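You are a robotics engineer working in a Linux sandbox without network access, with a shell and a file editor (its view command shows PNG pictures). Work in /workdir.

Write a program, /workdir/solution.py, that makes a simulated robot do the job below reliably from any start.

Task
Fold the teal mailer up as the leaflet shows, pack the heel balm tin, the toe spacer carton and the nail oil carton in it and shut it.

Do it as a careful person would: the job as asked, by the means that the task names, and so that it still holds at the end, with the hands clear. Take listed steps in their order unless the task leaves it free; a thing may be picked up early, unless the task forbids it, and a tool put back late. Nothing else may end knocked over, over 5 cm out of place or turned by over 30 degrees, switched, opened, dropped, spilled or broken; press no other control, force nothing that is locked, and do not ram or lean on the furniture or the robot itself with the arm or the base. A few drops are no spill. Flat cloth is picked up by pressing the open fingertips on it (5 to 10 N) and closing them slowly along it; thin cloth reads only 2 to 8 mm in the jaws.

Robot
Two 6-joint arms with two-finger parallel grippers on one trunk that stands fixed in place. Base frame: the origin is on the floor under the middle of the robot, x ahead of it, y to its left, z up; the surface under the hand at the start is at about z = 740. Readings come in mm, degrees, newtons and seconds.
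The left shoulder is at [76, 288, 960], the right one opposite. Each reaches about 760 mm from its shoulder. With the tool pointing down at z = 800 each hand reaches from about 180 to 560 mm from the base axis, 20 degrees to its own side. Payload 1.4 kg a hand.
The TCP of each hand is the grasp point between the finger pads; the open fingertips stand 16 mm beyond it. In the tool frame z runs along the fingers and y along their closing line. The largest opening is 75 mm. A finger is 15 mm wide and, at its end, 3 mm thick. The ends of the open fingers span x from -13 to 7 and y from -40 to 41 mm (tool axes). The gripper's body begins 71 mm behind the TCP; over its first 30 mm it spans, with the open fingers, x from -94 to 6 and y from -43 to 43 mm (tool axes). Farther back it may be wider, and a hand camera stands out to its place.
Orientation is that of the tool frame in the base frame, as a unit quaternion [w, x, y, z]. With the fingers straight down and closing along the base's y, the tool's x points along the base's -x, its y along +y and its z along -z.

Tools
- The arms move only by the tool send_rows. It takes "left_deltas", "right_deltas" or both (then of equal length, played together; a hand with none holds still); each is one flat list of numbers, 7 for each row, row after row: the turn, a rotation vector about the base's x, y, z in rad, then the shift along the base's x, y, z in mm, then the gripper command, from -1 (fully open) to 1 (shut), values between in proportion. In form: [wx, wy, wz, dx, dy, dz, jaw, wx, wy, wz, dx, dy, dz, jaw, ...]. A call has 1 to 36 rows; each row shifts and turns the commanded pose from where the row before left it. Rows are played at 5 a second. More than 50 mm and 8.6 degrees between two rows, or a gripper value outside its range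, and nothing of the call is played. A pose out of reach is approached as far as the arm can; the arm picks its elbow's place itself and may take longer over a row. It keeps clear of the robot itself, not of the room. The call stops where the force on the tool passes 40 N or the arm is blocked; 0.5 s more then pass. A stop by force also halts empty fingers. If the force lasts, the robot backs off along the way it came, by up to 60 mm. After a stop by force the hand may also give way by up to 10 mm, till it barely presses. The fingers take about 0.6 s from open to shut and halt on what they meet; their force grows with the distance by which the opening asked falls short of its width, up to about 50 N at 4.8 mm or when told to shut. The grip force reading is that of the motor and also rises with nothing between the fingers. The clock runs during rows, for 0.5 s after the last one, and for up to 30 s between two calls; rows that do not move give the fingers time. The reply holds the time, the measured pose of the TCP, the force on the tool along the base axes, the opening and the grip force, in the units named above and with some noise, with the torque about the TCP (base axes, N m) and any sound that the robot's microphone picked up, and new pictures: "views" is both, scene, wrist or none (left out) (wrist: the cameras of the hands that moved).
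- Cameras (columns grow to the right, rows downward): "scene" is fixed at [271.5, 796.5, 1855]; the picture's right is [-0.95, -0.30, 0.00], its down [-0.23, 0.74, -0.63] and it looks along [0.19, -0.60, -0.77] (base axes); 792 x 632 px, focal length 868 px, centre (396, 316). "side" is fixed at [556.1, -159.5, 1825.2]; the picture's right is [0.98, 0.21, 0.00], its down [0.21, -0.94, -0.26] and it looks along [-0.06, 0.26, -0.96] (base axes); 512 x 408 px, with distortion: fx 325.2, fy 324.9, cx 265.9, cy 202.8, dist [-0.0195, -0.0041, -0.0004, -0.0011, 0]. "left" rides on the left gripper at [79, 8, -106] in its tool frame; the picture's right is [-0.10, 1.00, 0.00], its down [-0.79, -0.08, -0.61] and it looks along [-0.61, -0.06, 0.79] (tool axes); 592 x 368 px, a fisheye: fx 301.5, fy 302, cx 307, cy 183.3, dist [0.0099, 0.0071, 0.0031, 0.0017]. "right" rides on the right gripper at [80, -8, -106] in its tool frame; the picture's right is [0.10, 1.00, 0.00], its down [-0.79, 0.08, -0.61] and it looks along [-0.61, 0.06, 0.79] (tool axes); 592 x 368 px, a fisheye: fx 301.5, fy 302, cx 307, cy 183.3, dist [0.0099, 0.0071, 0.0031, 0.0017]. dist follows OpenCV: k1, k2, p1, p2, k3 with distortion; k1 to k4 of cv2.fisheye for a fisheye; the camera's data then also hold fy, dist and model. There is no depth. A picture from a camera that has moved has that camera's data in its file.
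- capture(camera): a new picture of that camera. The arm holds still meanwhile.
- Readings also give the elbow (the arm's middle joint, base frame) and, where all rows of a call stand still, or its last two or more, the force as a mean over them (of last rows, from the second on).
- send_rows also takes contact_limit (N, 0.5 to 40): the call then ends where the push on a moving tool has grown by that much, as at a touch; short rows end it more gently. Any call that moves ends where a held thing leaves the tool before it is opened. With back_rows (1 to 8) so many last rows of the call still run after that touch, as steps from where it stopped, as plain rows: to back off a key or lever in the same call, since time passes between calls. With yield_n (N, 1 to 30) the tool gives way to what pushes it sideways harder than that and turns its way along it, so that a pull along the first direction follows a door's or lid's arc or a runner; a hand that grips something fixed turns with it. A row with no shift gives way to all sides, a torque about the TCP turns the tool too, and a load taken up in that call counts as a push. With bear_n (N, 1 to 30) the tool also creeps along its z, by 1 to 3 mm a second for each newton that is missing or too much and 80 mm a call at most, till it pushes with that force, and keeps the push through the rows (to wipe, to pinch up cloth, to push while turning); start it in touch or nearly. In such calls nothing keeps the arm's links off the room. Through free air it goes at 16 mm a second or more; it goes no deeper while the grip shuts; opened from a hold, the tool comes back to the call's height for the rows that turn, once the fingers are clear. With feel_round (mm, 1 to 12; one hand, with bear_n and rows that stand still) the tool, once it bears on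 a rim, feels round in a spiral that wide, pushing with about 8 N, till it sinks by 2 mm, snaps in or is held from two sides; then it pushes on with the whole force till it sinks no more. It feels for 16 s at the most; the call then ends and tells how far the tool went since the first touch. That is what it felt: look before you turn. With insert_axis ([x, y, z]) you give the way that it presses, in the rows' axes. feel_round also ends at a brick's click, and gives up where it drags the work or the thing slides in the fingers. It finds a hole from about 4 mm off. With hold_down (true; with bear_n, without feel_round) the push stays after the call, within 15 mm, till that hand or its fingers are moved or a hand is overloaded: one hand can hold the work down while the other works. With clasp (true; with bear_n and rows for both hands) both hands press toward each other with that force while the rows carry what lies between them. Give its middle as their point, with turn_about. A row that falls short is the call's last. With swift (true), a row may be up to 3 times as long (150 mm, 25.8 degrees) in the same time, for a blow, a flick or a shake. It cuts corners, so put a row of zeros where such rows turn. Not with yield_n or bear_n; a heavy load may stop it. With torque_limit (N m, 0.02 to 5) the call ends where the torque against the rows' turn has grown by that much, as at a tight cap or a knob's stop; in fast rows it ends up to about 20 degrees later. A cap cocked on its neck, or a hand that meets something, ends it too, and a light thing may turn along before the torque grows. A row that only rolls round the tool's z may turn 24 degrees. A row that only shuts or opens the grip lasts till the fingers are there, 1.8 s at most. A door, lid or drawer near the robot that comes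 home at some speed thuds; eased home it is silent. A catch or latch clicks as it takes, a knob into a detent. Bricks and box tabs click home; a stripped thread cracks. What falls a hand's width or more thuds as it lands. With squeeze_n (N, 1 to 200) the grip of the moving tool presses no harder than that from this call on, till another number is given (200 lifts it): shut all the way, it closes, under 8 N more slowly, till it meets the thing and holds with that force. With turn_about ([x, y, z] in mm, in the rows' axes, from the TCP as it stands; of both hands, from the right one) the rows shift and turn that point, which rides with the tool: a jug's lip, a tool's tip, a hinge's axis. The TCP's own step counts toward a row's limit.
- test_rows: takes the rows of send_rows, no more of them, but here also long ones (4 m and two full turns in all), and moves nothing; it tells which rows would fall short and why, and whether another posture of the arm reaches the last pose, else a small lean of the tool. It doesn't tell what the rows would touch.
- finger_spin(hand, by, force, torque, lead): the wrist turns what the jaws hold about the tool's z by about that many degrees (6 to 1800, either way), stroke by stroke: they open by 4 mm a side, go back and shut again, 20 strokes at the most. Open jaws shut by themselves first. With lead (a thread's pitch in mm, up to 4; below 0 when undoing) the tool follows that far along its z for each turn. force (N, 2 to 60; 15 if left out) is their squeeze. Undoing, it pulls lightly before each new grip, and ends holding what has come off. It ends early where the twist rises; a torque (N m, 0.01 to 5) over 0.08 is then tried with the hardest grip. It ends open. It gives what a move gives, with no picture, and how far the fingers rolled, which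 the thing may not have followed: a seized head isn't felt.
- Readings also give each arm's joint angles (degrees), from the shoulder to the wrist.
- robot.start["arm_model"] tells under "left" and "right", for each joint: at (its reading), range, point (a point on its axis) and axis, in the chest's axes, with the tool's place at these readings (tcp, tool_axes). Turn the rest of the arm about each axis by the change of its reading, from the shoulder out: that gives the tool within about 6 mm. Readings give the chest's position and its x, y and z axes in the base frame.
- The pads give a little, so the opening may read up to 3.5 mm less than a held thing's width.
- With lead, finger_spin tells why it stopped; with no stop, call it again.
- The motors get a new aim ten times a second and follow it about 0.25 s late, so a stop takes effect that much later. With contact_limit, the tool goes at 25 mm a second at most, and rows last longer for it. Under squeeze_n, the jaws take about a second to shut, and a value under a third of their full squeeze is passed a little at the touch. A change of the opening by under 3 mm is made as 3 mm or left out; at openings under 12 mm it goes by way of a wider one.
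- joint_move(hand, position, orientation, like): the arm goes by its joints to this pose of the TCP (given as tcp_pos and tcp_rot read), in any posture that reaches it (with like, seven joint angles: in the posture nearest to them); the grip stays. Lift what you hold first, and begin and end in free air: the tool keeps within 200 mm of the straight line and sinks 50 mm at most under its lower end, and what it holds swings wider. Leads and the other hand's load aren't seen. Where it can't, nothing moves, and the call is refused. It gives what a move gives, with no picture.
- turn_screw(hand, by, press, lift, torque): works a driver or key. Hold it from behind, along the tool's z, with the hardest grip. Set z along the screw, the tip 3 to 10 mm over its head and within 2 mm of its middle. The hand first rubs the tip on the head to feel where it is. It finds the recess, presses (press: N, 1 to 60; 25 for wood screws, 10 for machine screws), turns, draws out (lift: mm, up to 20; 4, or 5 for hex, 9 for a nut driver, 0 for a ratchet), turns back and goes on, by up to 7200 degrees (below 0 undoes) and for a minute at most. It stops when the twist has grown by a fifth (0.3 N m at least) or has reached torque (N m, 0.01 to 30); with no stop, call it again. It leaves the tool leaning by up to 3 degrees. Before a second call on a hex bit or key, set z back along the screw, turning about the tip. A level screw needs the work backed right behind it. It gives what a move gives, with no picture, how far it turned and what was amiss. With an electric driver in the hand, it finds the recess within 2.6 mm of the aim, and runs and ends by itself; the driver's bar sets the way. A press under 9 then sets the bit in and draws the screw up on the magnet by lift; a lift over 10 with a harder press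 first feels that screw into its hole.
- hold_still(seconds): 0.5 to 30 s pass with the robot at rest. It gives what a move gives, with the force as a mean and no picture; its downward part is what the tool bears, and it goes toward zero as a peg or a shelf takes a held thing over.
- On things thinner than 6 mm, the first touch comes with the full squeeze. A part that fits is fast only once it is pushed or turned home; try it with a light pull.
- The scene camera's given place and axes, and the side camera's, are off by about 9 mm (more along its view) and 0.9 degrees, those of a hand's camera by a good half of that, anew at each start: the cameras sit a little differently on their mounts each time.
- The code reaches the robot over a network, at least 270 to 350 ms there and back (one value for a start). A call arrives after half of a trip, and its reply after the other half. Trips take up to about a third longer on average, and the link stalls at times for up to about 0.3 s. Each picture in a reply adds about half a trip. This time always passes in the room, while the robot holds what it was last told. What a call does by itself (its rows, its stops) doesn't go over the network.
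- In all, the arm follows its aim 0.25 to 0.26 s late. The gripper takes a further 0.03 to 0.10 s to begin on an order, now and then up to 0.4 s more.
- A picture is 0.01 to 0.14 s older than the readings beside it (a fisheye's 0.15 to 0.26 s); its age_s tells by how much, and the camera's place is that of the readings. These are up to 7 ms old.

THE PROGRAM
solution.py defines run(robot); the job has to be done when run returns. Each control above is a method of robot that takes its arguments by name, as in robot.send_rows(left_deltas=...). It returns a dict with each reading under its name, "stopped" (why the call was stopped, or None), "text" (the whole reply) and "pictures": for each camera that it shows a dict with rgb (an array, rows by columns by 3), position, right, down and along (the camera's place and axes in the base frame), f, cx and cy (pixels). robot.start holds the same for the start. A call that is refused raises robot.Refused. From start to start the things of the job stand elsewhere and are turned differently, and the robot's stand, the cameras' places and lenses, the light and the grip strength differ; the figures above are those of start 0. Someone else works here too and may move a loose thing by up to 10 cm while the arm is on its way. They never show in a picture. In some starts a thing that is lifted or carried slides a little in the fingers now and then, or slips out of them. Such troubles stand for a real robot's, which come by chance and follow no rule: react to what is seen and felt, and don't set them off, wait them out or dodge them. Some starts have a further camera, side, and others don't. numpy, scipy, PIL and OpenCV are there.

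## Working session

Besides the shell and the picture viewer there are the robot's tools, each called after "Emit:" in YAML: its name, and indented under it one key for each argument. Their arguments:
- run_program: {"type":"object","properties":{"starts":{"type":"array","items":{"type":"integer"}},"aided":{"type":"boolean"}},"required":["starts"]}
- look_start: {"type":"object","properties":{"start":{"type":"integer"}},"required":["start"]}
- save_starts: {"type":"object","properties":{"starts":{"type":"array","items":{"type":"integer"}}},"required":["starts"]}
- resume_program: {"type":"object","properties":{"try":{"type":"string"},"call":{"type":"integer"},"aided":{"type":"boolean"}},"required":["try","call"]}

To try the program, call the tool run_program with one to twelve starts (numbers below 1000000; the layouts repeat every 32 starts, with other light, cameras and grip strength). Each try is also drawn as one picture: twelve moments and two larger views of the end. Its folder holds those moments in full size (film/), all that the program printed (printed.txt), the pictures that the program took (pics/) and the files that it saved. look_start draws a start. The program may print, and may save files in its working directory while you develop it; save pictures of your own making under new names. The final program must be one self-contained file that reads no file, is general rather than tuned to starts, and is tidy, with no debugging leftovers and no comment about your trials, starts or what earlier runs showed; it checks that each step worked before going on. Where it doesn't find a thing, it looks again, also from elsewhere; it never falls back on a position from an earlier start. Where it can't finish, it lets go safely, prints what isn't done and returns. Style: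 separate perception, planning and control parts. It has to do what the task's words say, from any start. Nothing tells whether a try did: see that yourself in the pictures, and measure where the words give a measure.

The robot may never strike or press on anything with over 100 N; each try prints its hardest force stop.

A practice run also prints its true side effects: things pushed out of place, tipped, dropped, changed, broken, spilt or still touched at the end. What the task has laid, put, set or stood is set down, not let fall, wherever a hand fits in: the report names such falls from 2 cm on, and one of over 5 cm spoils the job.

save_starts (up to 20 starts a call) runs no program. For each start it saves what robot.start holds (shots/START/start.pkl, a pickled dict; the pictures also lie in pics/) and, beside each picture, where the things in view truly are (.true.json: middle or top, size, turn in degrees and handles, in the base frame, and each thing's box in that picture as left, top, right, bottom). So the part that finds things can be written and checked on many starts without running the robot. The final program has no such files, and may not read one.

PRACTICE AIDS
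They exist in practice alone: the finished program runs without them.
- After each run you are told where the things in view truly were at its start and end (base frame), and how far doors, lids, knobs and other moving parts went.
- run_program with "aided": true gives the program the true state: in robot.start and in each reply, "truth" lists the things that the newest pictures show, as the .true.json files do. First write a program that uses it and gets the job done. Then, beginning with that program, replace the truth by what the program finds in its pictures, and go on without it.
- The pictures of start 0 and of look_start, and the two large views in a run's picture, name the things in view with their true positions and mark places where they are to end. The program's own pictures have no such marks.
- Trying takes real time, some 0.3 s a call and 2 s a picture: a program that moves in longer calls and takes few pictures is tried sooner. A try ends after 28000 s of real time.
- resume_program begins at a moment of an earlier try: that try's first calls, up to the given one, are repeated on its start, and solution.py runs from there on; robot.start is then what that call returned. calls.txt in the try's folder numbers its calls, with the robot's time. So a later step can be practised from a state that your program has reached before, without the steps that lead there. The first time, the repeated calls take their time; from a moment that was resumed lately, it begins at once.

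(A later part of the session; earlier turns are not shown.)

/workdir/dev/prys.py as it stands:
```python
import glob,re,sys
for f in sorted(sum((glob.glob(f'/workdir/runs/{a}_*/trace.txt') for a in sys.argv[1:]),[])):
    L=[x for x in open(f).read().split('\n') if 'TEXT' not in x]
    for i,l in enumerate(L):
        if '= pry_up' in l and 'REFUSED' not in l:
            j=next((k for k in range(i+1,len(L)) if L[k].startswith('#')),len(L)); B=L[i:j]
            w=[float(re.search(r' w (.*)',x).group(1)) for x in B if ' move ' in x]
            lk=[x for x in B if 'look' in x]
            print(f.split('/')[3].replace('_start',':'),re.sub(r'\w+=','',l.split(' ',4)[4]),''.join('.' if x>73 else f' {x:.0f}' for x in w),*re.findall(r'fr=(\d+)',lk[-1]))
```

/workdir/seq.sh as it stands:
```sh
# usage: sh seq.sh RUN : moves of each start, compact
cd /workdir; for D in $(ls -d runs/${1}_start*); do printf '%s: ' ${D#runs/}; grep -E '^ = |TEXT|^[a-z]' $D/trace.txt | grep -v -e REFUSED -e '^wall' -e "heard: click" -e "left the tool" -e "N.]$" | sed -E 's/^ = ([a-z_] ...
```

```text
truly, at the start (base frame, mm): teal mailer middle [446.0, 69.0, 741.0], turned -108.0 degrees; heel balm tin middle [354.0, -211.0, 756.0], turned 172.0 degrees; teal mailer inside top [450.0, 68.0, 743.0], turned -108.0 degrees; toe spacer carton middle [351.0, -292.0, 756.0], turned 178.0 degrees; nail oil carton middle [347.0, -367.0, 757.0], turned -177.0 degrees; teal mailer right front ear middle [319.0, -23.0, 741.0], turned to -0.0 degrees (shut 90.0, open 0.0); teal mailer front wall middle [358.0, 99.0, 741.0], turned to 0.0 degrees (shut 90.0, open 0.0); order board middle [351.0, -289.0, 744.0], turned 177.0 degrees; teal mailer right outer wall middle [403.0, -59.0, 741.0], turned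 to 0.0 degrees (shut 90.0, open 0.0); teal mailer right wall top middle [392.0, -92.0, 741.0], turned to 0.0 degrees (shut 90.0, open 0.0); teal mailer right inner wall middle [381.0, -124.0, 741.0], turned to 0.0 degrees (shut 90.0, open 0.0); teal mailer left front ear middle [400.0, 219.0, 741.0], turned to -0.0 degrees (shut 90.0, open 0.0); teal mailer left outer wall middle [489.0, 197.0, 741.0], turned to 0.0 degrees (shut 90.0, open 0.0); teal mailer right back ear middle [493.0, -81.0, 741.0], turned to 0.0 degrees (shut 90.0, open 0.0); teal mailer back wall middle [534.0, 40.0, 741.0], turned to -0.0 degrees (shut 90.0, open 0.0); teal mailer left wall top middle [500.0, 230.0, 741.0], turned to 0.0 degrees (shut 90.0, open 0.0)
truly, at the end (base frame, mm): teal mailer middle [383.0, 83.0, 741.0], turned -87.0 degrees; heel balm tin middle [393.0, 77.0, 752.0], turned 142.0 degrees; teal mailer inside top [387.0, 83.0, 743.0], turned -87.0 degrees; toe spacer carton middle [400.0, 20.0, 751.0], turned 180.0 degrees; teal mailer left wall top middle [377.0, 183.0, 805.0], turned to 86.5 degrees (shut 90.0, open 0.0); order board middle [348.0, -292.0, 744.0], turned 178.0 degrees; teal mailer left outer wall middle [377.0, 186.0, 773.0], turned to 89.6 degrees (shut 90.0, open 0.0); teal mailer left front ear middle [343.0, 181.0, 772.0], turned to 89.5 degrees (shut 90.0, open 0.0); teal mailer left lid wing middle [378.0, 174.0, 779.0], turned to 90.2 degrees (shut 90.0, open 0.0); teal mailer left inner wall middle [378.0, 179.0, 774.0], turned to 92.8 degrees (shut 90.0, open 0.0); teal mailer left back ear middle [411.0, 185.0, 771.0], turned to 89.6 degrees (shut 90.0, open 0.0); teal mailer lid middle [384.0, 83.0, 802.0], turned to 91.1 degrees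 (shut 90.0, open 0.0); teal mailer front wall middle [321.0, 79.0, 773.0], turned to 89.3 degrees (shut 90.0, open 0.0); teal mailer tuck flap middle [324.0, 79.0, 772.0], turned to 88.5 degrees (shut 90.0, open 0.0); teal mailer back wall middle [444.0, 86.0, 773.0], turned to 91.1 degrees (shut 90.0, open 0.0); teal mailer right wall top middle [389.0, -17.0, 805.0], turned to 89.6 degrees (shut 90.0, open 0.0)
truly, parts that move: teal mailer right front ear turns from 90 (shut) to 0 (open) degrees: -0 at the start, -13.3 to 165.8 on the way, 89.5 at the end; teal mailer front wall turns from 90 (shut) to 0 (open) degrees: 0 at the start, 0 to 144.3 on the way, 89.3 at the end; teal mailer right outer wall turns from 90 (shut) to 0 (open) degrees: 0 at the start, 0 to 90.4 on the way, 89.6 at the end; teal mailer right wall top turns from 90 (shut) to 0 (open) degrees: 0 at the start, 0 to 96 on the way, 89.6 at the end; teal mailer right inner wall turns from 90 (shut) to 0 (open) degrees: 0 at the start, 0 to 110.7 on the way, 89.8 at the end; teal mailer left front ear turns from 90 (shut) to 0 (open) degrees: -0 at the start, -13.3 to 164.6 on the way, 89.5 at the end; teal mailer left outer wall turns from 90 (shut) to 0 (open) degrees: 0 at the start, 0 to 90 on the way, 89.6 at the end; teal mailer right back ear turns from 90 (shut) to 0 (open) degrees: 0 at the start, -71.5 to 155.5 on the way, 89.5 at the end
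UNDONE []
wall 23:15:45 23:44:43 calls 380 time 858.5 real 1738

start 46: the program ran to its end; ended at 841 s after 375 calls; force stops 0; side effects: none; picture: runs/069_start46/film.png
truly, at the start (base frame, mm): teal mailer middle [333.0, 173.0, 741.0], turned -104.0 degrees; heel balm tin middle [294.0, -322.0, 756.0], turned -15.0 degrees; teal mailer inside top [337.0, 172.0, 743.0], turned -104.0 degrees; toe spacer carton middle [307.0, -242.0, 756.0], turned -9.0 degrees; nail oil carton middle [320.0, -168.0, 757.0], turned -4.0 degrees; order board middle [307.0, -245.0, 744.0], turned -9.0 degrees; teal mailer right front ear middle [214.0, 71.0, 741.0], turned to -0.0 degrees (shut 90.0, open 0.0); teal mailer right outer wall middle [301.0, 42.0, 741.0], turned to 0.0 degrees (shut 90.0, open 0.0); teal mailer right wall top middle [293.0, 8.0, 741.0], turned to 0.0 degrees (shut 90.0, open 0.0); teal mailer front wall middle [243.0, 195.0, 741.0], turned to 0.0 degrees (shut 90.0, open 0.0); teal mailer right inner wall middle [285.0, -26.0, 741.0], turned to 0.0 degrees (shut 90.0, open 0.0); teal mailer right back ear middle [392.0, 28.0, 741.0], turned to 0.0 degrees (shut 90.0, open 0.0); teal mailer back wall middle [424.0, 151.0, 741.0], turned to -0.0 degrees (shut 90.0, open 0.0); teal mailer right lid wing middle [486.0, 17.0, 741.0], turned to 0.0 degrees (shut 90.0, open 0.0); teal mailer left front ear middle [274.0, 318.0, 741.0], turned to -0.0 degrees (shut 90.0, open 0.0); teal mailer left outer wall middle [365.0, 304.0, 741.0], turned to 0.0 degrees (shut 90.0, open 0.0)
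truly, at the end (base frame, mm): teal mailer middle [383.0, 70.0, 741.0], turned -86.0 degrees; heel balm tin middle [385.0, 75.0, 752.0], turned -18.0 degrees; toe spacer carton middle [395.0, 17.0, 751.0], turned 7.0 degrees; nail oil carton middle [386.0, 123.0, 752.0], turned 4.0 degrees; teal mailer left wall top middle [376.0, 170.0, 805.0], turned to 81.7 degrees (shut 90.0, open 0.0); order board middle [307.0, -245.0, 744.0], turned -9.0 degrees; teal mailer left outer wall middle [375.0, 173.0, 773.0], turned to 89.6 degrees (shut 90.0, open 0.0); teal mailer left front ear middle [341.0, 167.0, 772.0], turned to 89.5 degrees (shut 90.0, open 0.0); teal mailer left lid wing middle [377.0, 161.0, 779.0], turned to 90.5 degrees (shut 90.0, open 0.0); teal mailer left inner wall middle [376.0, 166.0, 774.0], turned to 97.6 degrees (shut 90.0, open 0.0); teal mailer left back ear middle [409.0, 172.0, 771.0], turned to 89.6 degrees (shut 90.0, open 0.0); teal mailer lid middle [384.0, 70.0, 802.0], turned to 91.2 degrees (shut 90.0, open 0.0); teal mailer front wall middle [322.0, 65.0, 773.0], turned to 89.3 degrees (shut 90.0, open 0.0); teal mailer tuck flap middle [325.0, 65.0, 772.0], turned to 88.4 degrees (shut 90.0, open 0.0); teal mailer back wall middle [444.0, 75.0, 773.0], turned to 91.0 degrees (shut 90.0, open 0.0); teal mailer right wall top middle [391.0, -30.0, 805.0], turned to 82.8 degrees (shut 90.0, open 0.0)
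truly, parts that move: teal mailer right front ear turns from 90 (shut) to 0 (open) degrees: -0 at the start, -12.9 to 166.5 on the way, 89.5 at the end; teal mailer right outer wall turns from 90 (shut) to 0 (open) degrees: 0 at the start, 0 to 90.4 on the way, 89.6 at the end; teal mailer right wall top turns from 90 (shut) to 0 (open) degrees: 0 at the start, 0 to 95.1 on the way, 82.8 at the end; teal mailer front wall turns from 90 (shut) to 0 (open) degrees: 0 at the start, 0 to 144.1 on the way, 89.3 at the end; teal mailer right inner wall turns from 90 (shut) to 0 (open) degrees: 0 at the start, 0 to 109.8 on the way, 96.5 at the end; teal mailer right back ear turns from 90 (shut) to 0 (open) degrees: 0 at the start, -61.5 to 156.6 on the way, 89.5 at the end; teal mailer back wall turns from 90 (shut) to 0 (open) degrees: -0 at the start, -0 to 158.8 on the way, 91 at the end; teal mailer right lid wing turns from 90 (shut) to 0 (open) degrees: 0 at the start, 0 to 172 on the way, 90.7 at the end
UNDONE []
wall 23:15:21 23:42:30 calls 375 time 839.3 real 1629

start 47: the program ran to its end; ended at 824 s after 370 calls; force stops 0; side effects: none; picture: runs/069_start47/film.png
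truly, at the start (base frame, mm): teal mailer middle [435.0, 121.0, 741.0], turned -115.0 degrees; heel balm tin middle [565.0, -183.0, 756.0], turned 108.0 degrees; teal mailer inside top [439.0, 119.0, 743.0], turned -115.0 degrees; toe spacer carton middle [490.0, -215.0, 756.0], turned 113.0 degrees; nail oil carton middle [421.0, -244.0, 757.0], turned 118.0 degrees; teal mailer right front ear middle [299.0, 43.0, 741.0], turned to -0.0 degrees (shut 90.0, open 0.0); teal mailer front wall middle [351.0, 160.0, 741.0], turned to 0.0 degrees (shut 90.0, open 0.0); teal mailer right outer wall middle [379.0, -2.0, 741.0], turned to 0.0 degrees (shut 90.0, open 0.0); teal mailer right wall top middle [364.0, -34.0, 741.0], turned to 0.0 degrees (shut 90.0, open 0.0); teal mailer right inner wall middle [350.0, -65.0, 741.0], turned to 0.0 degrees (shut 90.0, open 0.0); order board middle [493.0, -214.0, 744.0], turned 113.0 degrees; teal mailer right back ear middle [465.0, -34.0, 741.0], turned to 0.0 degrees (shut 90.0, open 0.0); teal mailer left front ear middle [406.0, 275.0, 741.0], turned to -0.0 degrees (shut 90.0, open 0.0); teal mailer back wall middle [520.0, 81.0, 741.0], turned to -0.0 degrees (shut 90.0, open 0.0); teal mailer left outer wall middle [492.0, 243.0, 741.0], turned to 0.0 degrees (shut 90.0, open 0.0); teal mailer left wall top middle [507.0, 275.0, 741.0], turned to 0.0 degrees (shut 90.0, open 0.0)
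truly, at the end (base frame, mm): teal mailer middle [408.0, 79.0, 741.0], turned -89.0 degrees; heel balm tin middle [407.0, 80.0, 752.0], turned 137.0 degrees; toe spacer carton middle [416.0, 20.0, 751.0], turned -178.0 degrees; nail oil carton middle [413.0, 137.0, 752.0], turned 0.0 degrees; teal mailer left wall top middle [405.0, 179.0, 805.0], turned to 88.3 degrees (shut 90.0, open 0.0); teal mailer left front ear middle [371.0, 178.0, 772.0], turned to 89.5 degrees (shut 90.0, open 0.0); teal mailer left outer wall middle [405.0, 182.0, 773.0], turned to 89.6 degrees (shut 90.0, open 0.0); teal mailer left lid wing middle [406.0, 171.0, 780.0], turned to 89.0 degrees (shut 90.0, open 0.0); teal mailer left inner wall middle [406.0, 175.0, 774.0], turned to 91.0 degrees (shut 90.0, open 0.0); teal mailer left back ear middle [439.0, 179.0, 771.0], turned to 89.6 degrees (shut 90.0, open 0.0); order board middle [493.0, -214.0, 744.0], turned 113.0 degrees; teal mailer lid middle [408.0, 79.0, 803.0], turned to 90.4 degrees (shut 90.0, open 0.0); teal mailer tuck flap middle [349.0, 77.0, 773.0], turned to 89.3 degrees (shut 90.0, open 0.0); teal mailer front wall middle [346.0, 77.0, 773.0], turned to 89.3 degrees (shut 90.0, open 0.0); teal mailer right wall top middle [411.0, -22.0, 805.0], turned to 86.9 degrees (shut 90.0, open 0.0); teal mailer back wall middle [469.0, 80.0, 773.0], turned to 91.1 degrees (shut 90.0, open 0.0)
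truly, parts that move: teal mailer right front ear turns from 90 (shut) to 0 (open) degrees: -0 at the start, -13.9 to 167.5 on the way, 89.5 at the end; teal mailer front wall turns from 90 (shut) to 0 (open) degrees: 0 at the start, 0 to 144.6 on the way, 89.3 at the end; teal mailer right outer wall turns from 90 (shut) to 0 (open) degrees: 0 at the start, 0 to 90.4 on the way, 89.6 at the end; teal mailer right wall top turns from 90 (shut) to 0 (open) degrees: 0 at the start, 0 to 97.4 on the way, 86.9 at the end; teal mailer right inner wall turns from 90 (shut) to 0 (open) degrees: 0 at the start, 0 to 111.7 on the way, 92.5 at the end; teal mailer right back ear turns from 90 (shut) to 0 (open) degrees: 0 at the start, -58.2 to 157.2 on the way, 89.6 at the end; teal mailer left front ear turns from 90 (shut) to 0 (open) degrees: -0 at the start, -13.9 to 167.1 on the way, 89.5 at the end; teal mailer back wall turns from 90 (shut) to 0 (open) degrees: -0 at the start, -0.4 to 157.6 on the way, 91.1 at the end
UNDONE []
wall 23:15:23 23:43:37 calls 370 time 822.0 real 1694

start 48: the program ran to its end; ended at 863 s after 374 calls; force stops 0; side effects: none; picture: runs/069_start48/film.png
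truly, at the start (base frame, mm): teal mailer middle [390.0, 177.0, 741.0], turned -86.0 degrees; heel balm tin middle [477.0, -246.0, 756.0], turned 48.0 degrees; teal mailer inside top [394.0, 178.0, 743.0], turned -86.0 degrees; toe spacer carton middle [412.0, -197.0, 756.0], turned 53.0 degrees; nail oil carton middle [352.0, -152.0, 757.0], turned 58.0 degrees; teal mailer right front ear middle [306.0, 44.0, 741.0], turned to -0.0 degrees (shut 90.0, open 0.0); teal mailer front wall middle [297.0, 171.0, 741.0], turned to 0.0 degrees (shut 90.0, open 0.0); teal mailer right outer wall middle [398.0, 43.0, 741.0], turned to 0.0 degrees (shut 90.0, open 0.0); teal mailer right wall top middle [401.0, 8.0, 741.0], turned to 0.0 degrees (shut 90.0, open 0.0); teal mailer right inner wall middle [403.0, -26.0, 741.0], turned to 0.0 degrees (shut 90.0, open 0.0); teal mailer left front ear middle [290.0, 299.0, 741.0], turned to -0.0 degrees (shut 90.0, open 0.0); teal mailer right back ear middle [489.0, 56.0, 741.0], turned to 0.0 degrees (shut 90.0, open 0.0); teal mailer back wall middle [482.0, 184.0, 741.0], turned to -0.0 degrees (shut 90.0, open 0.0); teal mailer left outer wall middle [381.0, 312.0, 741.0], turned to 0.0 degrees (shut 90.0, open 0.0); order board middle [415.0, -199.0, 744.0], turned 53.0 degrees; teal mailer left wall top middle [378.0, 347.0, 741.0], turned to 0.0 degrees (shut 90.0, open 0.0)
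truly, at the end (base frame, mm): teal mailer middle [374.0, 95.0, 741.0], turned -86.0 degrees; heel balm tin middle [373.0, 95.0, 752.0], turned 26.0 degrees; toe spacer carton middle [382.0, 39.0, 751.0], turned 3.0 degrees; nail oil carton middle [373.0, 147.0, 752.0], turned 4.0 degrees; teal mailer left wall top middle [367.0, 195.0, 805.0], turned to 87.7 degrees (shut 90.0, open 0.0); teal mailer left outer wall middle [367.0, 199.0, 773.0], turned to 89.6 degrees (shut 90.0, open 0.0); teal mailer left front ear middle [333.0, 193.0, 772.0], turned to 89.5 degrees (shut 90.0, open 0.0); teal mailer left lid wing middle [368.0, 187.0, 779.0], turned to 89.1 degrees (shut 90.0, open 0.0); teal mailer left inner wall middle [367.0, 191.0, 774.0], turned to 91.6 degrees (shut 90.0, open 0.0); teal mailer left back ear middle [400.0, 197.0, 771.0], turned to 89.6 degrees (shut 90.0, open 0.0); order board middle [415.0, -199.0, 744.0], turned 53.0 degrees; teal mailer lid middle [374.0, 95.0, 802.0], turned to 91.1 degrees (shut 90.0, open 0.0); teal mailer front wall middle [312.0, 91.0, 773.0], turned to 89.3 degrees (shut 90.0, open 0.0); teal mailer tuck flap middle [315.0, 91.0, 772.0], turned to 88.5 degrees (shut 90.0, open 0.0); teal mailer back wall middle [434.0, 99.0, 773.0], turned to 91.1 degrees (shut 90.0, open 0.0); teal mailer right wall top middle [381.0, -5.0, 805.0], turned to 85.0 degrees (shut 90.0, open 0.0)
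truly, parts that move: teal mailer right front ear turns from 90 (shut) to 0 (open) degrees: -0 at the start, -13.2 to 170.9 on the way, 89.5 at the end; teal mailer front wall turns from 90 (shut) to 0 (open) degrees: 0 at the start, 0 to 144.3 on the way, 89.3 at the end; teal mailer right outer wall turns from 90 (shut) to 0 (open) degrees: 0 at the start, 0 to 90.4 on the way, 89.6 at the end; teal mailer right wall top turns from 90 (shut) to 0 (open) degrees: 0 at the start, 0 to 96.3 on the way, 85 at the end; teal mailer right inner wall turns from 90 (shut) to 0 (open) degrees: 0 at the start, 0 to 111 on the way, 94.3 at the end; teal mailer left front ear turns from 90 (shut) to 0 (open) degrees: -0 at the start, -13.2 to 167.7 on the way, 89.5 at the end; teal mailer right back ear turns from 90 (shut) to 0 (open) degrees: 0 at the start, -68.5 to 155.6 on the way, 89.5 at the end; teal mailer back wall turns from 90 (shut) to 0 (open) degrees: -0 at the start, -0 to 160.8 on the way, 91.1 at the end
UNDONE []
wall 23:15:26 23:44:21 calls 374 time 861.0 real 1735
```

```bash
cd /workdir && sh seq.sh 069 | cut -c1-420; python3 dev/prys.py 069
```

```text
069_start32:  drag_blank pry_up carry front pin lift back carry hold ears hold ears stand raise stand roll raise roll slide pack*3 wing*2 tuck lead press
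069_start37:  pry_up drag_blank pry_up carry front pin lift back carry hold ears hold ears stand raise slide stand roll raise roll slide pack*3 wing*2 tuck lead press
069_start39:  pry_up carry front pin lift back carry hold ears hold ears stand raise roll raise roll slide*3 pack*2 <the right fingers stand 0 mm apart, not 24 to> pack*3 wing*2 tuck lead press
069_start40:  drag_blank*4 pry_up*2 carry*2 front pin lift back carry hold ears hold ears slide stand raise slide stand roll raise roll slide pack*3 wing*2 tuck lead press*2
069_start41:  pry_up carry front pin lift*2 back carry hold ears hold ears stand raise roll raise roll slide*2 pack*3 wing <the mailer is not seen> wing*2 tuck lead press
069_start42:  pry_up carry front pin lift back carry hold ears hold ears stand raise slide stand roll raise roll slide pack*3 wing*2 tuck lead press
069_start43:  pry_up carry front pin lift back carry hold ears hold ears stand raise roll raise roll slide pack*3 wing*2 tuck lead press
069_start44:  pry_up carry front pin lift back carry hold ears*2 hold ears stand raise roll raise roll slide pack <the right fingers stand 0 mm apart, not 36 to> pack*3 wing*2 tuck lead press <the lid stops 5 mm short> press
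069_start45:  pry_up carry front pin lift back carry hold ears hold ears stand raise slide stand roll raise roll slide pack*3 wing*2 tuck lead press
069_start46:  drag_blank pry_up carry front pin lift back carry hold ears hold ears stand raise slide roll raise roll slide pack*3 wing*2 tuck lead press
069_start47:  pry_up carry front pin lift back carry hold ears hold ears slide stand raise roll raise roll slide*3 pack*3 wing*2 tuck lead press
069_start48:  pry_up carry front pin lift back carry hold ears hold ears slide*2 stand raise slide roll raise roll slide pack*3 wing*2 tuck lead press
069:32 -23 -75 47 right 1 3  .... 64 64 63..... 60 60 15.
069:37 9 -60 46 left 1 3  .... 61 61 60..... 63 63 7. 7
069:37 -2 -74 44 left 1 4  .... 60 60 60..... 62 62 58. 27
069:39 -13 75 46 left -1 3  .... 64 64 63..... 60 60 59. 22
069:40 -27 -67 47 left 1 3  ........ 64 64 34... 62 61 0.
069:40 -28 75 48 left -1 4  ........ 63 62 61......... 62 62 57. 26
069:41 10 50 48 left 1 3  .... 60 60 59..... 64 64 58.
069:42 -16 75 47 left -1 3  .... 63 63 61..... 60 60 59. 22
069:43 3 50 48 left 1 3  .... 62 62 61..... 63 63 59. 24
069:44 17 -61 48 right -1 3  .... 64 64 63..... 65 64 59. 24
069:45 26 -54 47 right -1 3  .... 62 61 61..... 63 63 59. 23
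069:46 -17 75 47 left -1 3  .... 64 64 63..... 61 61 58. 24
069:47 -15 -75 40 left -1 3  .... 61 61 60..... 62 62 59. 20
069:48 -15 47 45 left 1 3  .... 61 61 60..... 61 60 59. 22
```

```bash
cd /workdir && cp -r src src_ctx14b; echo 41; grep -v TEXT runs/069_start41/trace.txt | grep -B4 -A6 UNSEEN | cut -c1-150; echo 44;  grep -v TEXT runs/069_start44/trace.txt | sed -n '/= press_lid/,$p' | grep -v travel | cut -c1-130; echo 40; grep -v TEXT runs/069_start40/trace.txt | grep -E "= drag|= pry|= press|look lr" | sed -n '2,16p;$p' | cut -c1-130;  grep -v TEXT runs/069_start40/trace.txt | sed -n '/= press_lid/,$p' | grep look | cut -c1-130; echo 45; grep "spot.*nail" runs/069_start45/trace.txt | tail -1; sed -n '/^def press_lid/,$p' src/56_moves2.py
```

```text
41
   [296] look lr 0.94 [397 97 4] err [-2 -5 -1]  
# bend the left wing @296 t=640 real=1338
 = fold_wing Lik=7@0/30 lean=50 along=52 first_u=0 first_v=36 first_camera=219 last_u=-53 last_v=-13 last_camera=249 side=1 camera=-1  
      ~297 travel r at [71 -99 254] short [-3 -4 -3] w 49.2
   [299] look r 0.21 UNSEEN [397 97 4] err [-2 -5 -1]  
bend the left wing: the mailer is not seen
      ~300 move r at [71 -100 252] short [-1 -4 1] w 61.2
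      ~301 move r at [72 -135 298] short [-1 -1 3] w 61.2
      ~302 travel r at [-90 -450 271] short [4 -1 1] w 61.2
   [305] look lr 0.93 [397 97 4] err [-2 -5 -1]  
# bend the left wing @305 t=660 real=1362
44
 = press_lid Rik=12@0/8 v=0 lean_u=-10 lean_v=0 camera=180 left 
   [373] look l 0.94 [371 78 6] err [10 -7 -2]  
      ~374 move l at [-43 0 60] short [2 -4 -4] w 0.0
      ~375 move l at [-43 0 60] short [2 -4 -4] w 0.0
      ~376 move l at [-43 0 60] short [2 -4 -4] w 0.0
      ~377 move l at [-43 0 60] short [2 -4 -5] w 0.0
      ~378 move l at [-43 0 60] short [2 -4 -5] w 0.0
      ~379 move l at [-43 0 60] short [2 -4 -6] w 0.0
      ~380 move l at [-43 0 60] short [2 -5 -6] w 0.0
      ~381 move l at [-43 0 60] short [4 -6 -5] w 0.0
shut the lid: the lid stops 5 mm short
      ~382 move l at [-43 0 60] short [2 -3 -2] w 0.0
      ~383 move l at [-52 0 129] short [-2 -1 -1] w 0.0
   [387] look lr 0.94 [371 78 6] err [10 -8 -2]  
# shut the lid @387 t=864 real=1686
 = press_lid Rik=11@0/8 v=0 lean_u=-10 lean_v=0 camera=180 left 
   [390] look l 0.94 [371 78 6] err [10 -8 -1]  
      ~391 move l at [-42 0 63] short [0 -1 -1] w 0.0
      ~392 move l at [-49 0 112] short [-1 1 -1] w 0.0
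   [396] look lr 0.94 [371 78 6] err [11 -8 -1]  
UNDONE []
wall 23:15:02 23:43:27 calls 396 time 879.1 real 1705
40
   [8] look lr 0.97 [355 279 1] err [5 1 -1]  
 = pry_up Ltrunk=-18@5/32 REFUSED lean=-32 along=72 tilt=48 left camera=-1 level=3 
 = drag_blank Rik=12@0/15 u=30 v=0 lean=0 camera=180 left [385 260 0]
   [18] look lr 0.98 moved[-17 8 0] [362 267 1] err [7 0 -1]  
 = pry_up Ltrunk=-14@5/32 REFUSED lean=-28 along=-67 tilt=47 left camera=1 level=3 
 = drag_blank Rik=12@0/15 u=30 v=0 lean=0 camera=180 left [385 260 0]
   [28] look lr 0.98 moved[-15 6 0] [363 267 1] err [7 -0 -1]  
 = pry_up Ltrunk=-13@5/32 REFUSED lean=-28 along=-71 tilt=47 left camera=1 level=3 
 = drag_blank Rik=12@0/15 u=30 v=0 lean=0 camera=180 left [385 260 0]
   [38] look lr 0.98 moved[-13 5 0] [364 265 1] err [8 -0 -1]  
 = pry_up Ltrunk=-12@5/32 REFUSED lean=-27 along=-70 tilt=47 left camera=1 level=3 
 = drag_blank Rik=12@0/15 u=30 v=0 lean=0 camera=180 left [385 260 0]
   [48] look lr 0.98 moved[-13 4 0] [364 265 1] err [8 -1 -1]  
 = pry_up Ltrunk=-11@5/32 lean=-27 along=-67 tilt=47 left camera=1 level=3 
   [73] look lr 0.98 moved[-9 -1 -5] [355 264 -4] err [7 -1 -1]  
   [472] look lr 0.94 [370 113 5] err [3 -3 -1] li=91(+19) tu=88(+20) 
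   [450] look l 0.94 [370 113 5] err [3 -3 -1] tu=99(+7) 
   [456] look lr 0.94 [370 113 5] err [3 -3 -1] li=91(+18) tu=88(-16) 
   [459] look l 0.94 [370 113 5] err [3 -3 -1] li=91(+17) tu=88(-16) 
   [472] look lr 0.94 [370 113 5] err [3 -3 -1] li=91(+19) tu=88(+20) 
45
   [282] spot True nail [410 131 184] top 21 q 0.27 true [415 133 752] -175.0 tilt 0
def press_lid(m, hand, v, lean_u, lean_v, camera):
    """Presses the lid down until it is level with the walls."""
    def pushing(lid, force):
        return fingertip_on(m, 'lid', 226., v, {'lid': lid, 'tuck': 180. - lid}, posture(lean_u, lean_v, camera),
                            force, step=6.)

    first = pushing(m.box['lid'], 0.)
    m.reach(hand, Way(first.at + 35 * Z, first.R, first.point, 0., touch={'lid': ANYHOW, 'tuck': ANYHOW}))
    m.look(hand)
    m.move(hand, pushing(m.box['lid'], 0.), pushing(90., 8.), still=2)
    m.push_home(hand, -Z, 24.)
    m.check_home(hand, -Z, 'the lid')
    lift_off(m, hand)
```

View /workdir/runs/069_start44/film.png

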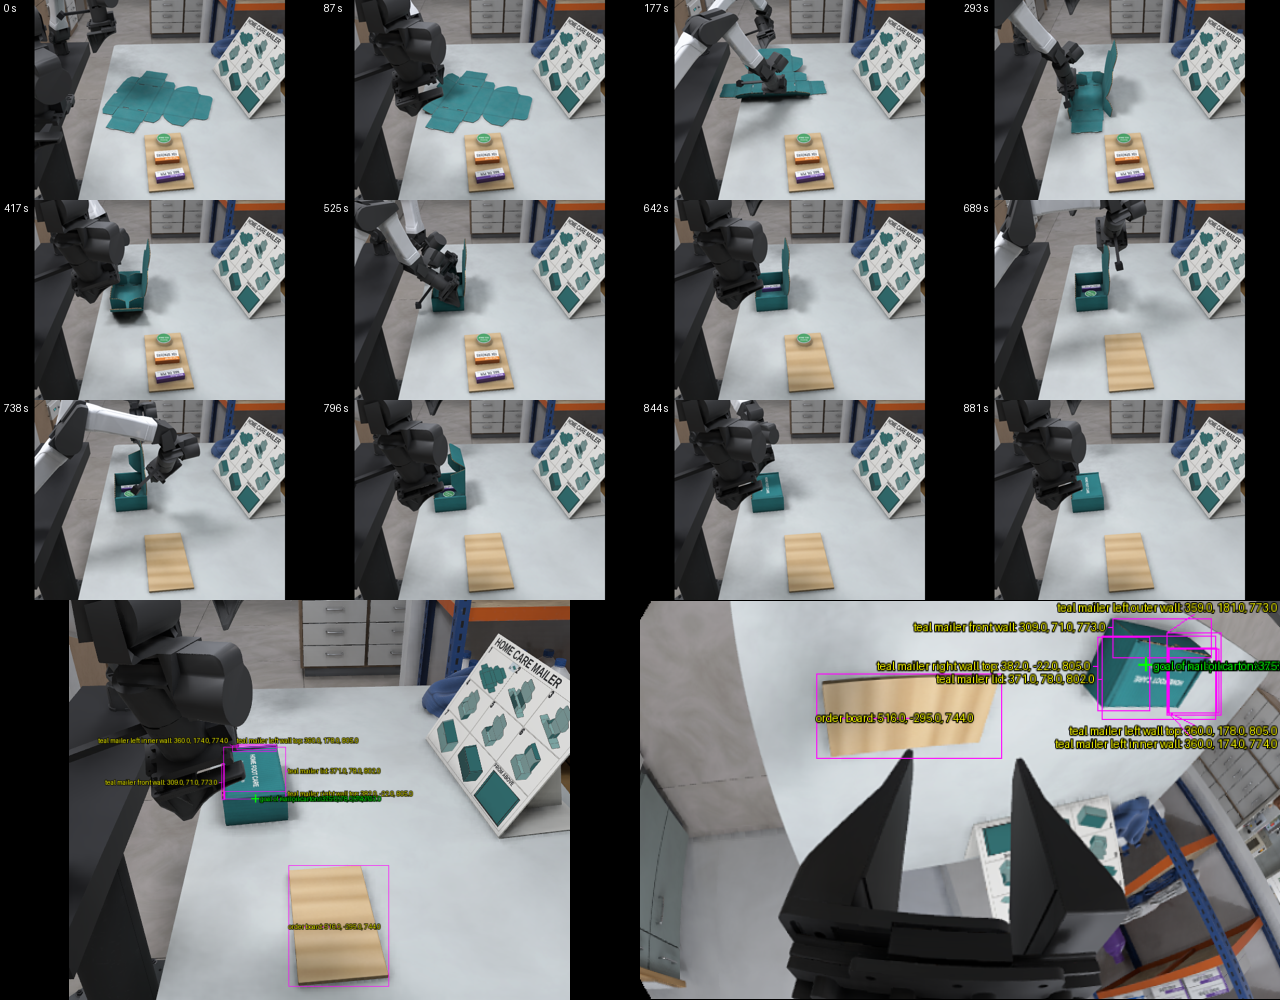

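```bash
cd /workdir && wc -l src/*.py && cat mk.sh && cat src/70_job.py src/90_main.py
```

```text
    98 src/10_geom.py
   116 src/20_arm.py
   147 src/30_mailer.py
   266 src/40_sight.py
   130 src/42_sight2.py
   112 src/44_things.py
   348 src/50_plan.py
    68 src/52_places.py
   461 src/55_moves.py
   186 src/56_moves2.py
   277 src/60_control.py
   312 src/70_job.py
     7 src/90_main.py
  2528 total
# usage: sh mk.sh 'python settings'
cd /workdir; cat src/[0-8]*.py dev/harness.py > solution.py; printf '%s\n' "$1" >> solution.py; python3 -c "exec(open('solution.py').read())"
# ======================================================================
# The job: which step is due, and whether it has worked
# ======================================================================

LOOKOUTS = [vec(swing, *arm, 90, 0) for arm in ((5, 90, 82), (25, 65, 70)) for swing in (10, 45, -20)]
UPRIGHT, SQUARE_WING, BENT_TUCK = 72., 79., 46.
REACH = 685.


def sweep_postures(*values):
    return dict(zip(fold_front_ear.limits, values))


class Job:
    def __init__(self, hands):
        self.m, self.box = hands, hands.box
        self.toe = Item('toe spacer carton', 'orange', (38, 21), 17., 8.)
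        self.nail = Item('nail oil carton', 'purple', (42, 15), 18., 8.)
        self.tin = Item('heel balm tin', 'green', (25, 25), 17., 10.)
        self.items, self.board = (self.toe, self.nail, self.tin), Item('board', 'wood', (120, 65), 8.)
        self.floorplan, self.stowed, self.count = None, {}, collections.Counter()

    def steps(self):
        """The leaflet's steps: name, the test whether it is done, and what brings it nearer."""
        def folded(name, angle):
            return lambda: self.box[name] > angle

        yield 'find the things', lambda: self.floorplan is not None, self.survey
        yield 'fold up the front wall', folded('front', UPRIGHT), self.front_wall
        yield 'fold up the back wall', self.back_stands, self.back_wall
        for side in (1, -1):
            yield f'fold in the {FLANK[side]} ears', partial(self.ears_in, side), partial(self.side_wall, side)
        for side in (-1, 1):
            yield f'lock the {FLANK[side]} side wall', partial(self.locked, side), partial(self.side_wall, side)
        for item in self.items:
            yield f'pack the {item.name}', partial(self.packed, item), partial(self.pack, item)
        for side in (1, -1):
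            yield f'bend the {FLANK[side]} wing', folded(FLANK[side] + ' wing', SQUARE_WING), partial(self.wing, side)
        yield 'bend the tuck', folded('tuck', BENT_TUCK), self.tuck
        yield 'shut the lid', self.is_shut, self.lid

    def work(self):
        """Goes through the steps in their order; gives the names of those that are not done."""
        steps = list(self.steps())
        for number, (name, done, advance) in enumerate(steps):
            for _ in range(12):
                if done():
                    break
                try:
                    advance()
                    self.stand_back()
                except Trouble as trouble:
                    print(f'{name}: {trouble}')
                    self.recover()
            if not done():
                self.give_up()
                return [step[0] for step in steps[number:]]
        return []

    def give_up(self):
        """Lays back what the right hand carries, and takes both hands away."""
        load = self.m.load
        try:
            if load:
                set_down(self.m, load.item.bottom * Z, 70., load.flip, frame=load.item.place)
        except Trouble as trouble:
            print(f'laying back the {load.item.name}: {trouble}')
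        self.recover()

    def stand_back(self):
        """Parks the free hands and looks at the mailer, if need be also from elsewhere."""
        free = [hand for hand in SIDE if hand not in self.m.grips]
        for q in [PARK] + LOOKOUTS[:1]:
            for hand in free:
                self.m.park(hand, q)
            if self.m.observe(*SIDE):
                for item, place in self.stowed.items():
                    item.place = self.box.absolute(place)
                return
        raise Trouble('the mailer is not seen')

    def recover(self):
        """Takes both hands off the mailer and looks at it."""
        m = self.m
        for _ in range(3):
            try:
                m.relax()
                for hand in sorted(SIDE, key=lambda h: h in m.grips):
                    m.withdraw(hand)
                return self.stand_back()
            except Trouble as trouble:
                print(f'letting go: {trouble}')
                m.observe(*SIDE)

    def attempt(self, move, options, least):
        """Makes a move in the best way near one of the options, if that leaves enough room."""
        choice, room = tune(self.m, move, options)
        if room >= least:
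            move(self.m, **choice)
        return room >= least

    def perform(self, move, *options, **fixed):
        if not self.attempt(move, [{**option, **fixed} for option in options or [{}]], -25.):
            raise Trouble('there is no room to ' + move.__name__.replace('_', ' '))

    def harder(self, name, first, step, last):
        """A value that grows each time the same fold has to be made again."""
        self.count[name] += 1
        return min(first + step * (self.count[name] - 1), last)

    # Finding things

    def survey(self):
        m = self.m
        self.stand_back()
        for item in self.items:
            if not self.locate(item):
                raise Trouble(f'the {item.name} is not seen')
        middle = np.mean([item.place[:2] for item in self.items], 0)
        self.find_board([(*spot, item.place[2] + 90.) for item in (self.toe, self.nail) for spot in (middle, item.place[:2])])
        near, _ = table_edge(m.pictures, m.sight.mean, self.box.place[0] - 50.)
        self.floorplan = Floorplan(near, max(np.vstack(self.box.outlines())[:, 0].max() + 25., 700.))

    def find_board(self, seeds):
        self.board.place, _ = find_thing(self.m.pictures, self.m.sight.mean, self.board, seeds, 25.)
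        self.m.blocks = [self.board, *self.items]

    def spot(self, item):
        """Searches the latest pictures for an item; tells whether they show it."""
        pictures, state = self.m.pictures, self.m.sight.mean
        seeds = [(*spot, 0.) for spot in strongest_spots(pictures, state, item.colour, item.top, 32, 3)]
        place, agreement = find_thing(pictures, state, item, seeds, 12.)
        if agreement >= .2:
            self.note(item, place)
        return agreement >= .2

    def note(self, item, place):
        item.place = place
        self.stowed.pop(item, None)
        if self.box.locked and self.box.holds(item):
            item.top, self.stowed[item] = item.height + CARD, self.box.relative(place)
        else:
            on_board = self.floorplan is None or self.board.gap(frame_of(place)[1]) == 0.
            item.top = item.height + self.board.top * on_board

    def locate(self, item):
        """Looks for an item, if need be also from elsewhere; tells whether it is seen."""
        for q in LOOKOUTS:
            if self.spot(item):
                return True
            self.m.park('right', q)
            self.m.observe('right')
        return self.spot(item)

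    # Moving and holding the mailer

    def bring(self, station, exactly=False):
        """Slides the mailer toward the best place for a station; tells whether it did."""
        fuss = .5 if exactly else (.5 if self.m.grips else 1.2) * (1. + .25 * self.count[station])
        goal = self.floorplan.better_place(self.m, station, fuss)
        if goal is None or (np.abs(goal - self.box.place) < fuss * vec(8., 8., 3.)).all():
            return False
        self.count[station] += 1
        route = self.floorplan.route(self.m, goal)
        for hand in list(self.m.grips):
            if not self.attempt(slide, [dict(hand=hand, route=route)], -8.):
                self.free(hand)
            return True
        for count, least in ((8, 4.), (6, 4.), (4, 4.), (3, -10.)):
            options = [dict(hand=hand, camera=camera, along=along, route=route[:count])
                       for along in (0, -55, 55) for camera in (1, -1) for hand in SIDE]
            if self.attempt(carry, options, least):
                return True
        return False

    def free(self, *hands):
        for hand in hands:
            release(self.m, hand)
            self.m.park(hand)

    # The folds

    def front_wall(self):
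        if self.box['front'] < 14.:
            level = (3.2, 4.2, 2.2)[(self.count['pry'] - self.count['drag']) % 3]
            options = [dict(hand=hand, camera=camera, along=along, level=level)
                       for hand in SIDE for camera in (1, -1) for along in (-50, 50)]
            self.count['pry'] += 1
            if not self.attempt(pry_up, options, -3. * self.count['drag']):
                self.drag()
        elif not self.bring(FOR_END_WALLS):
            self.perform(set_front_wall, hand='left', camera=1, angle=self.harder('front', 150., 5., 160.))

    def drag(self):
        _, y, yaw = self.box.place
        self.count['drag'] += 1
        goal = self.floorplan.better_place(self.m, Station((405, np.clip(y, 60, 260), yaw), (20, 80, .1)), -1.)
        self.perform(drag_blank, *(dict(hand=hand, camera=camera) for camera in (180, 90, 270) for hand in SIDE),
                     route=self.floorplan.route(self.m, goal))

    def back_stands(self):
        return self.box['back'] > max(86.5 - 2. * self.count['back'], UPRIGHT)

    def back_wall(self):
        if 'right' not in self.m.grips:
            if self.bring(FOR_END_WALLS):
                return
            self.perform(pin_for_lid)
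        if self.box['back'] + .6 * self.box['lid'] < 10.:
            return self.perform(lift_lid, push=self.harder('lift', 8., 1., 11.))
        self.perform(set_back_wall, angle=self.harder('back', 157., 3., 163.))

    def open_ears(self, side):
        return [end for end in ('front', 'back') if self.box[f'{FLANK[side]} {end} ear'] < UPRIGHT]

    def ears_in(self, side):
        return not self.open_ears(side)

    def locked(self, side):
        return FLANK[side] + ' outer' in self.box.locked

    def side_wall(self, side):
        hand, holder = FLANK[side], FLANK[-side]
        if self.m.clicks and self.box[hand + ' outer'] > 75. and self.box[hand + ' top'] + self.box[hand + ' inner'] > 160.:
            self.m.clicks = 0
            return note_locked(self.box, side)
        self.free(hand)
        if (side < 0 or holder not in self.m.grips) and self.bring(FOR_SIDE_WALLS):
            return
        if holder not in self.m.grips:
            self.perform(hold, hand=holder, camera=-side, lean=30., along=-side * 63., tilt=11.)
        raised = self.box[hand + ' outer'] > 25.
        if not raised and self.open_ears(side):
            for end in self.open_ears(side):
                self.perform({'front': fold_front_ear, 'back': fold_back_ear}[end], side=side,
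                             angle=self.harder((end, side), 159., 5., 169.))
        elif self.box['back'] < (86. if raised else 80.) - self.count['stand']:
            self.perform(stand_back_wall, side=side, push=self.harder('stand', 3.5, 1., 6.))
        else:
            self.perform(roll_side_wall if raised else raise_side_wall, side=side)

    def packed(self, item):
        """Whether an item lies in the mailer, clear of where the tuck and the wings will go."""
        if item not in self.stowed:
            return False
        u, v, yaw = self.stowed[item]
        extent = item.half if item.round else np.abs(rz(yaw)[:2, :2]) @ item.half
        return (u - extent[0] > -55. and abs(v) + extent[1] < 86.) or self.count[item] > 2

    def slot(self, item):
        """Where along the mailer an item has most room: a carton goes to one side, the tin anywhere."""
        def room(v):
            spot = frame_of(self.box.absolute(v * Y))[1]
            return min((other.gap(spot) for other in self.stowed if other is not item), default=0.)

        return max(np.arange(-50., 51.) if item.round else (-53., 53.), key=room)

    def pack(self, item):
        m, v = self.m, self.slot(item)
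        facings = (-90, -135, 180) if item.round else (180,)
        if m.load:
            self.perform(put_in, *(dict(facing=facing) for facing in facings), v=v)
        else:
            if self.bring(FOR_THE_LID):
                return
            if m.grips:
                return self.free(*SIDE)
            if not self.locate(item):
                raise Trouble(f'the {item.name} is not seen')
            self.find_board([self.board.place])
            if self.packed(item):
                return
            if np.linalg.norm((item.place - shoulder('right'))[:2]) > REACH and not self.count['board']:
                self.perform(draw_board, board=self.board)
                self.count['board'] += 1
                return
            self.perform(pack, *(dict(flip=flip, facing=facing, lean=lean) for facing in facings
                                 for lean in ((20, 38) if item.round else (38,))
                                 for flip in range(0, 360, 30 if item.round else 180)), item=item, v=v)
        self.count[item] += 1
        self.note(item, self.box.absolute(v * Y))
        m.blocks = [self.board, *self.items]
        self.stand_back()
        self.locate(item)

    def perform_on_lid(self, move, **choice):
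        """Makes a move at the lid, or first slides the mailer to where there is room for it."""
        if self.bring(FOR_THE_LID):
            return
        if not self.attempt(move, [choice], 0.):
            if self.bring(FOR_THE_LID, exactly=True):
                return
            self.perform(move, choice)
        self.count[move, choice['side']] += 1

    def wing(self, side):
        postures = sweep_postures(*{1: (3, 33, 220, -53, -15, 249), -1: (-1, 46, 144, -53, 27, 257)}[side])
        self.perform_on_lid(fold_wing, **postures, side=side, camera=-side,
                            angle=min(169. + 3. * self.count[fold_wing, side], 175.))

    def tuck(self):
        self.perform_on_lid(fold_tuck, side=-1, camera=-1, angle=min(115. + 6. * self.count[fold_tuck, -1], 127.))

    def lid(self):
        if self.box['lid'] < 68.:
            self.perform_on_lid(lead_tuck_in, side=-1, camera=-1)
        else:
            self.perform(press_lid, dict(hand='right'), dict(hand='left'))
            self.count['press'] += 1

    def is_shut(self):
        return self.count['press'] > 0 and self.box['lid'] > 79. and self.box['tuck'] > 75.


def run(robot):
    hands = Hands(robot, Sight())
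    hands.first_look()
    undone = Job(hands).work()
    print('Not done: ' + ', '.join(undone) if undone else 'The mailer is packed and shut.')
```

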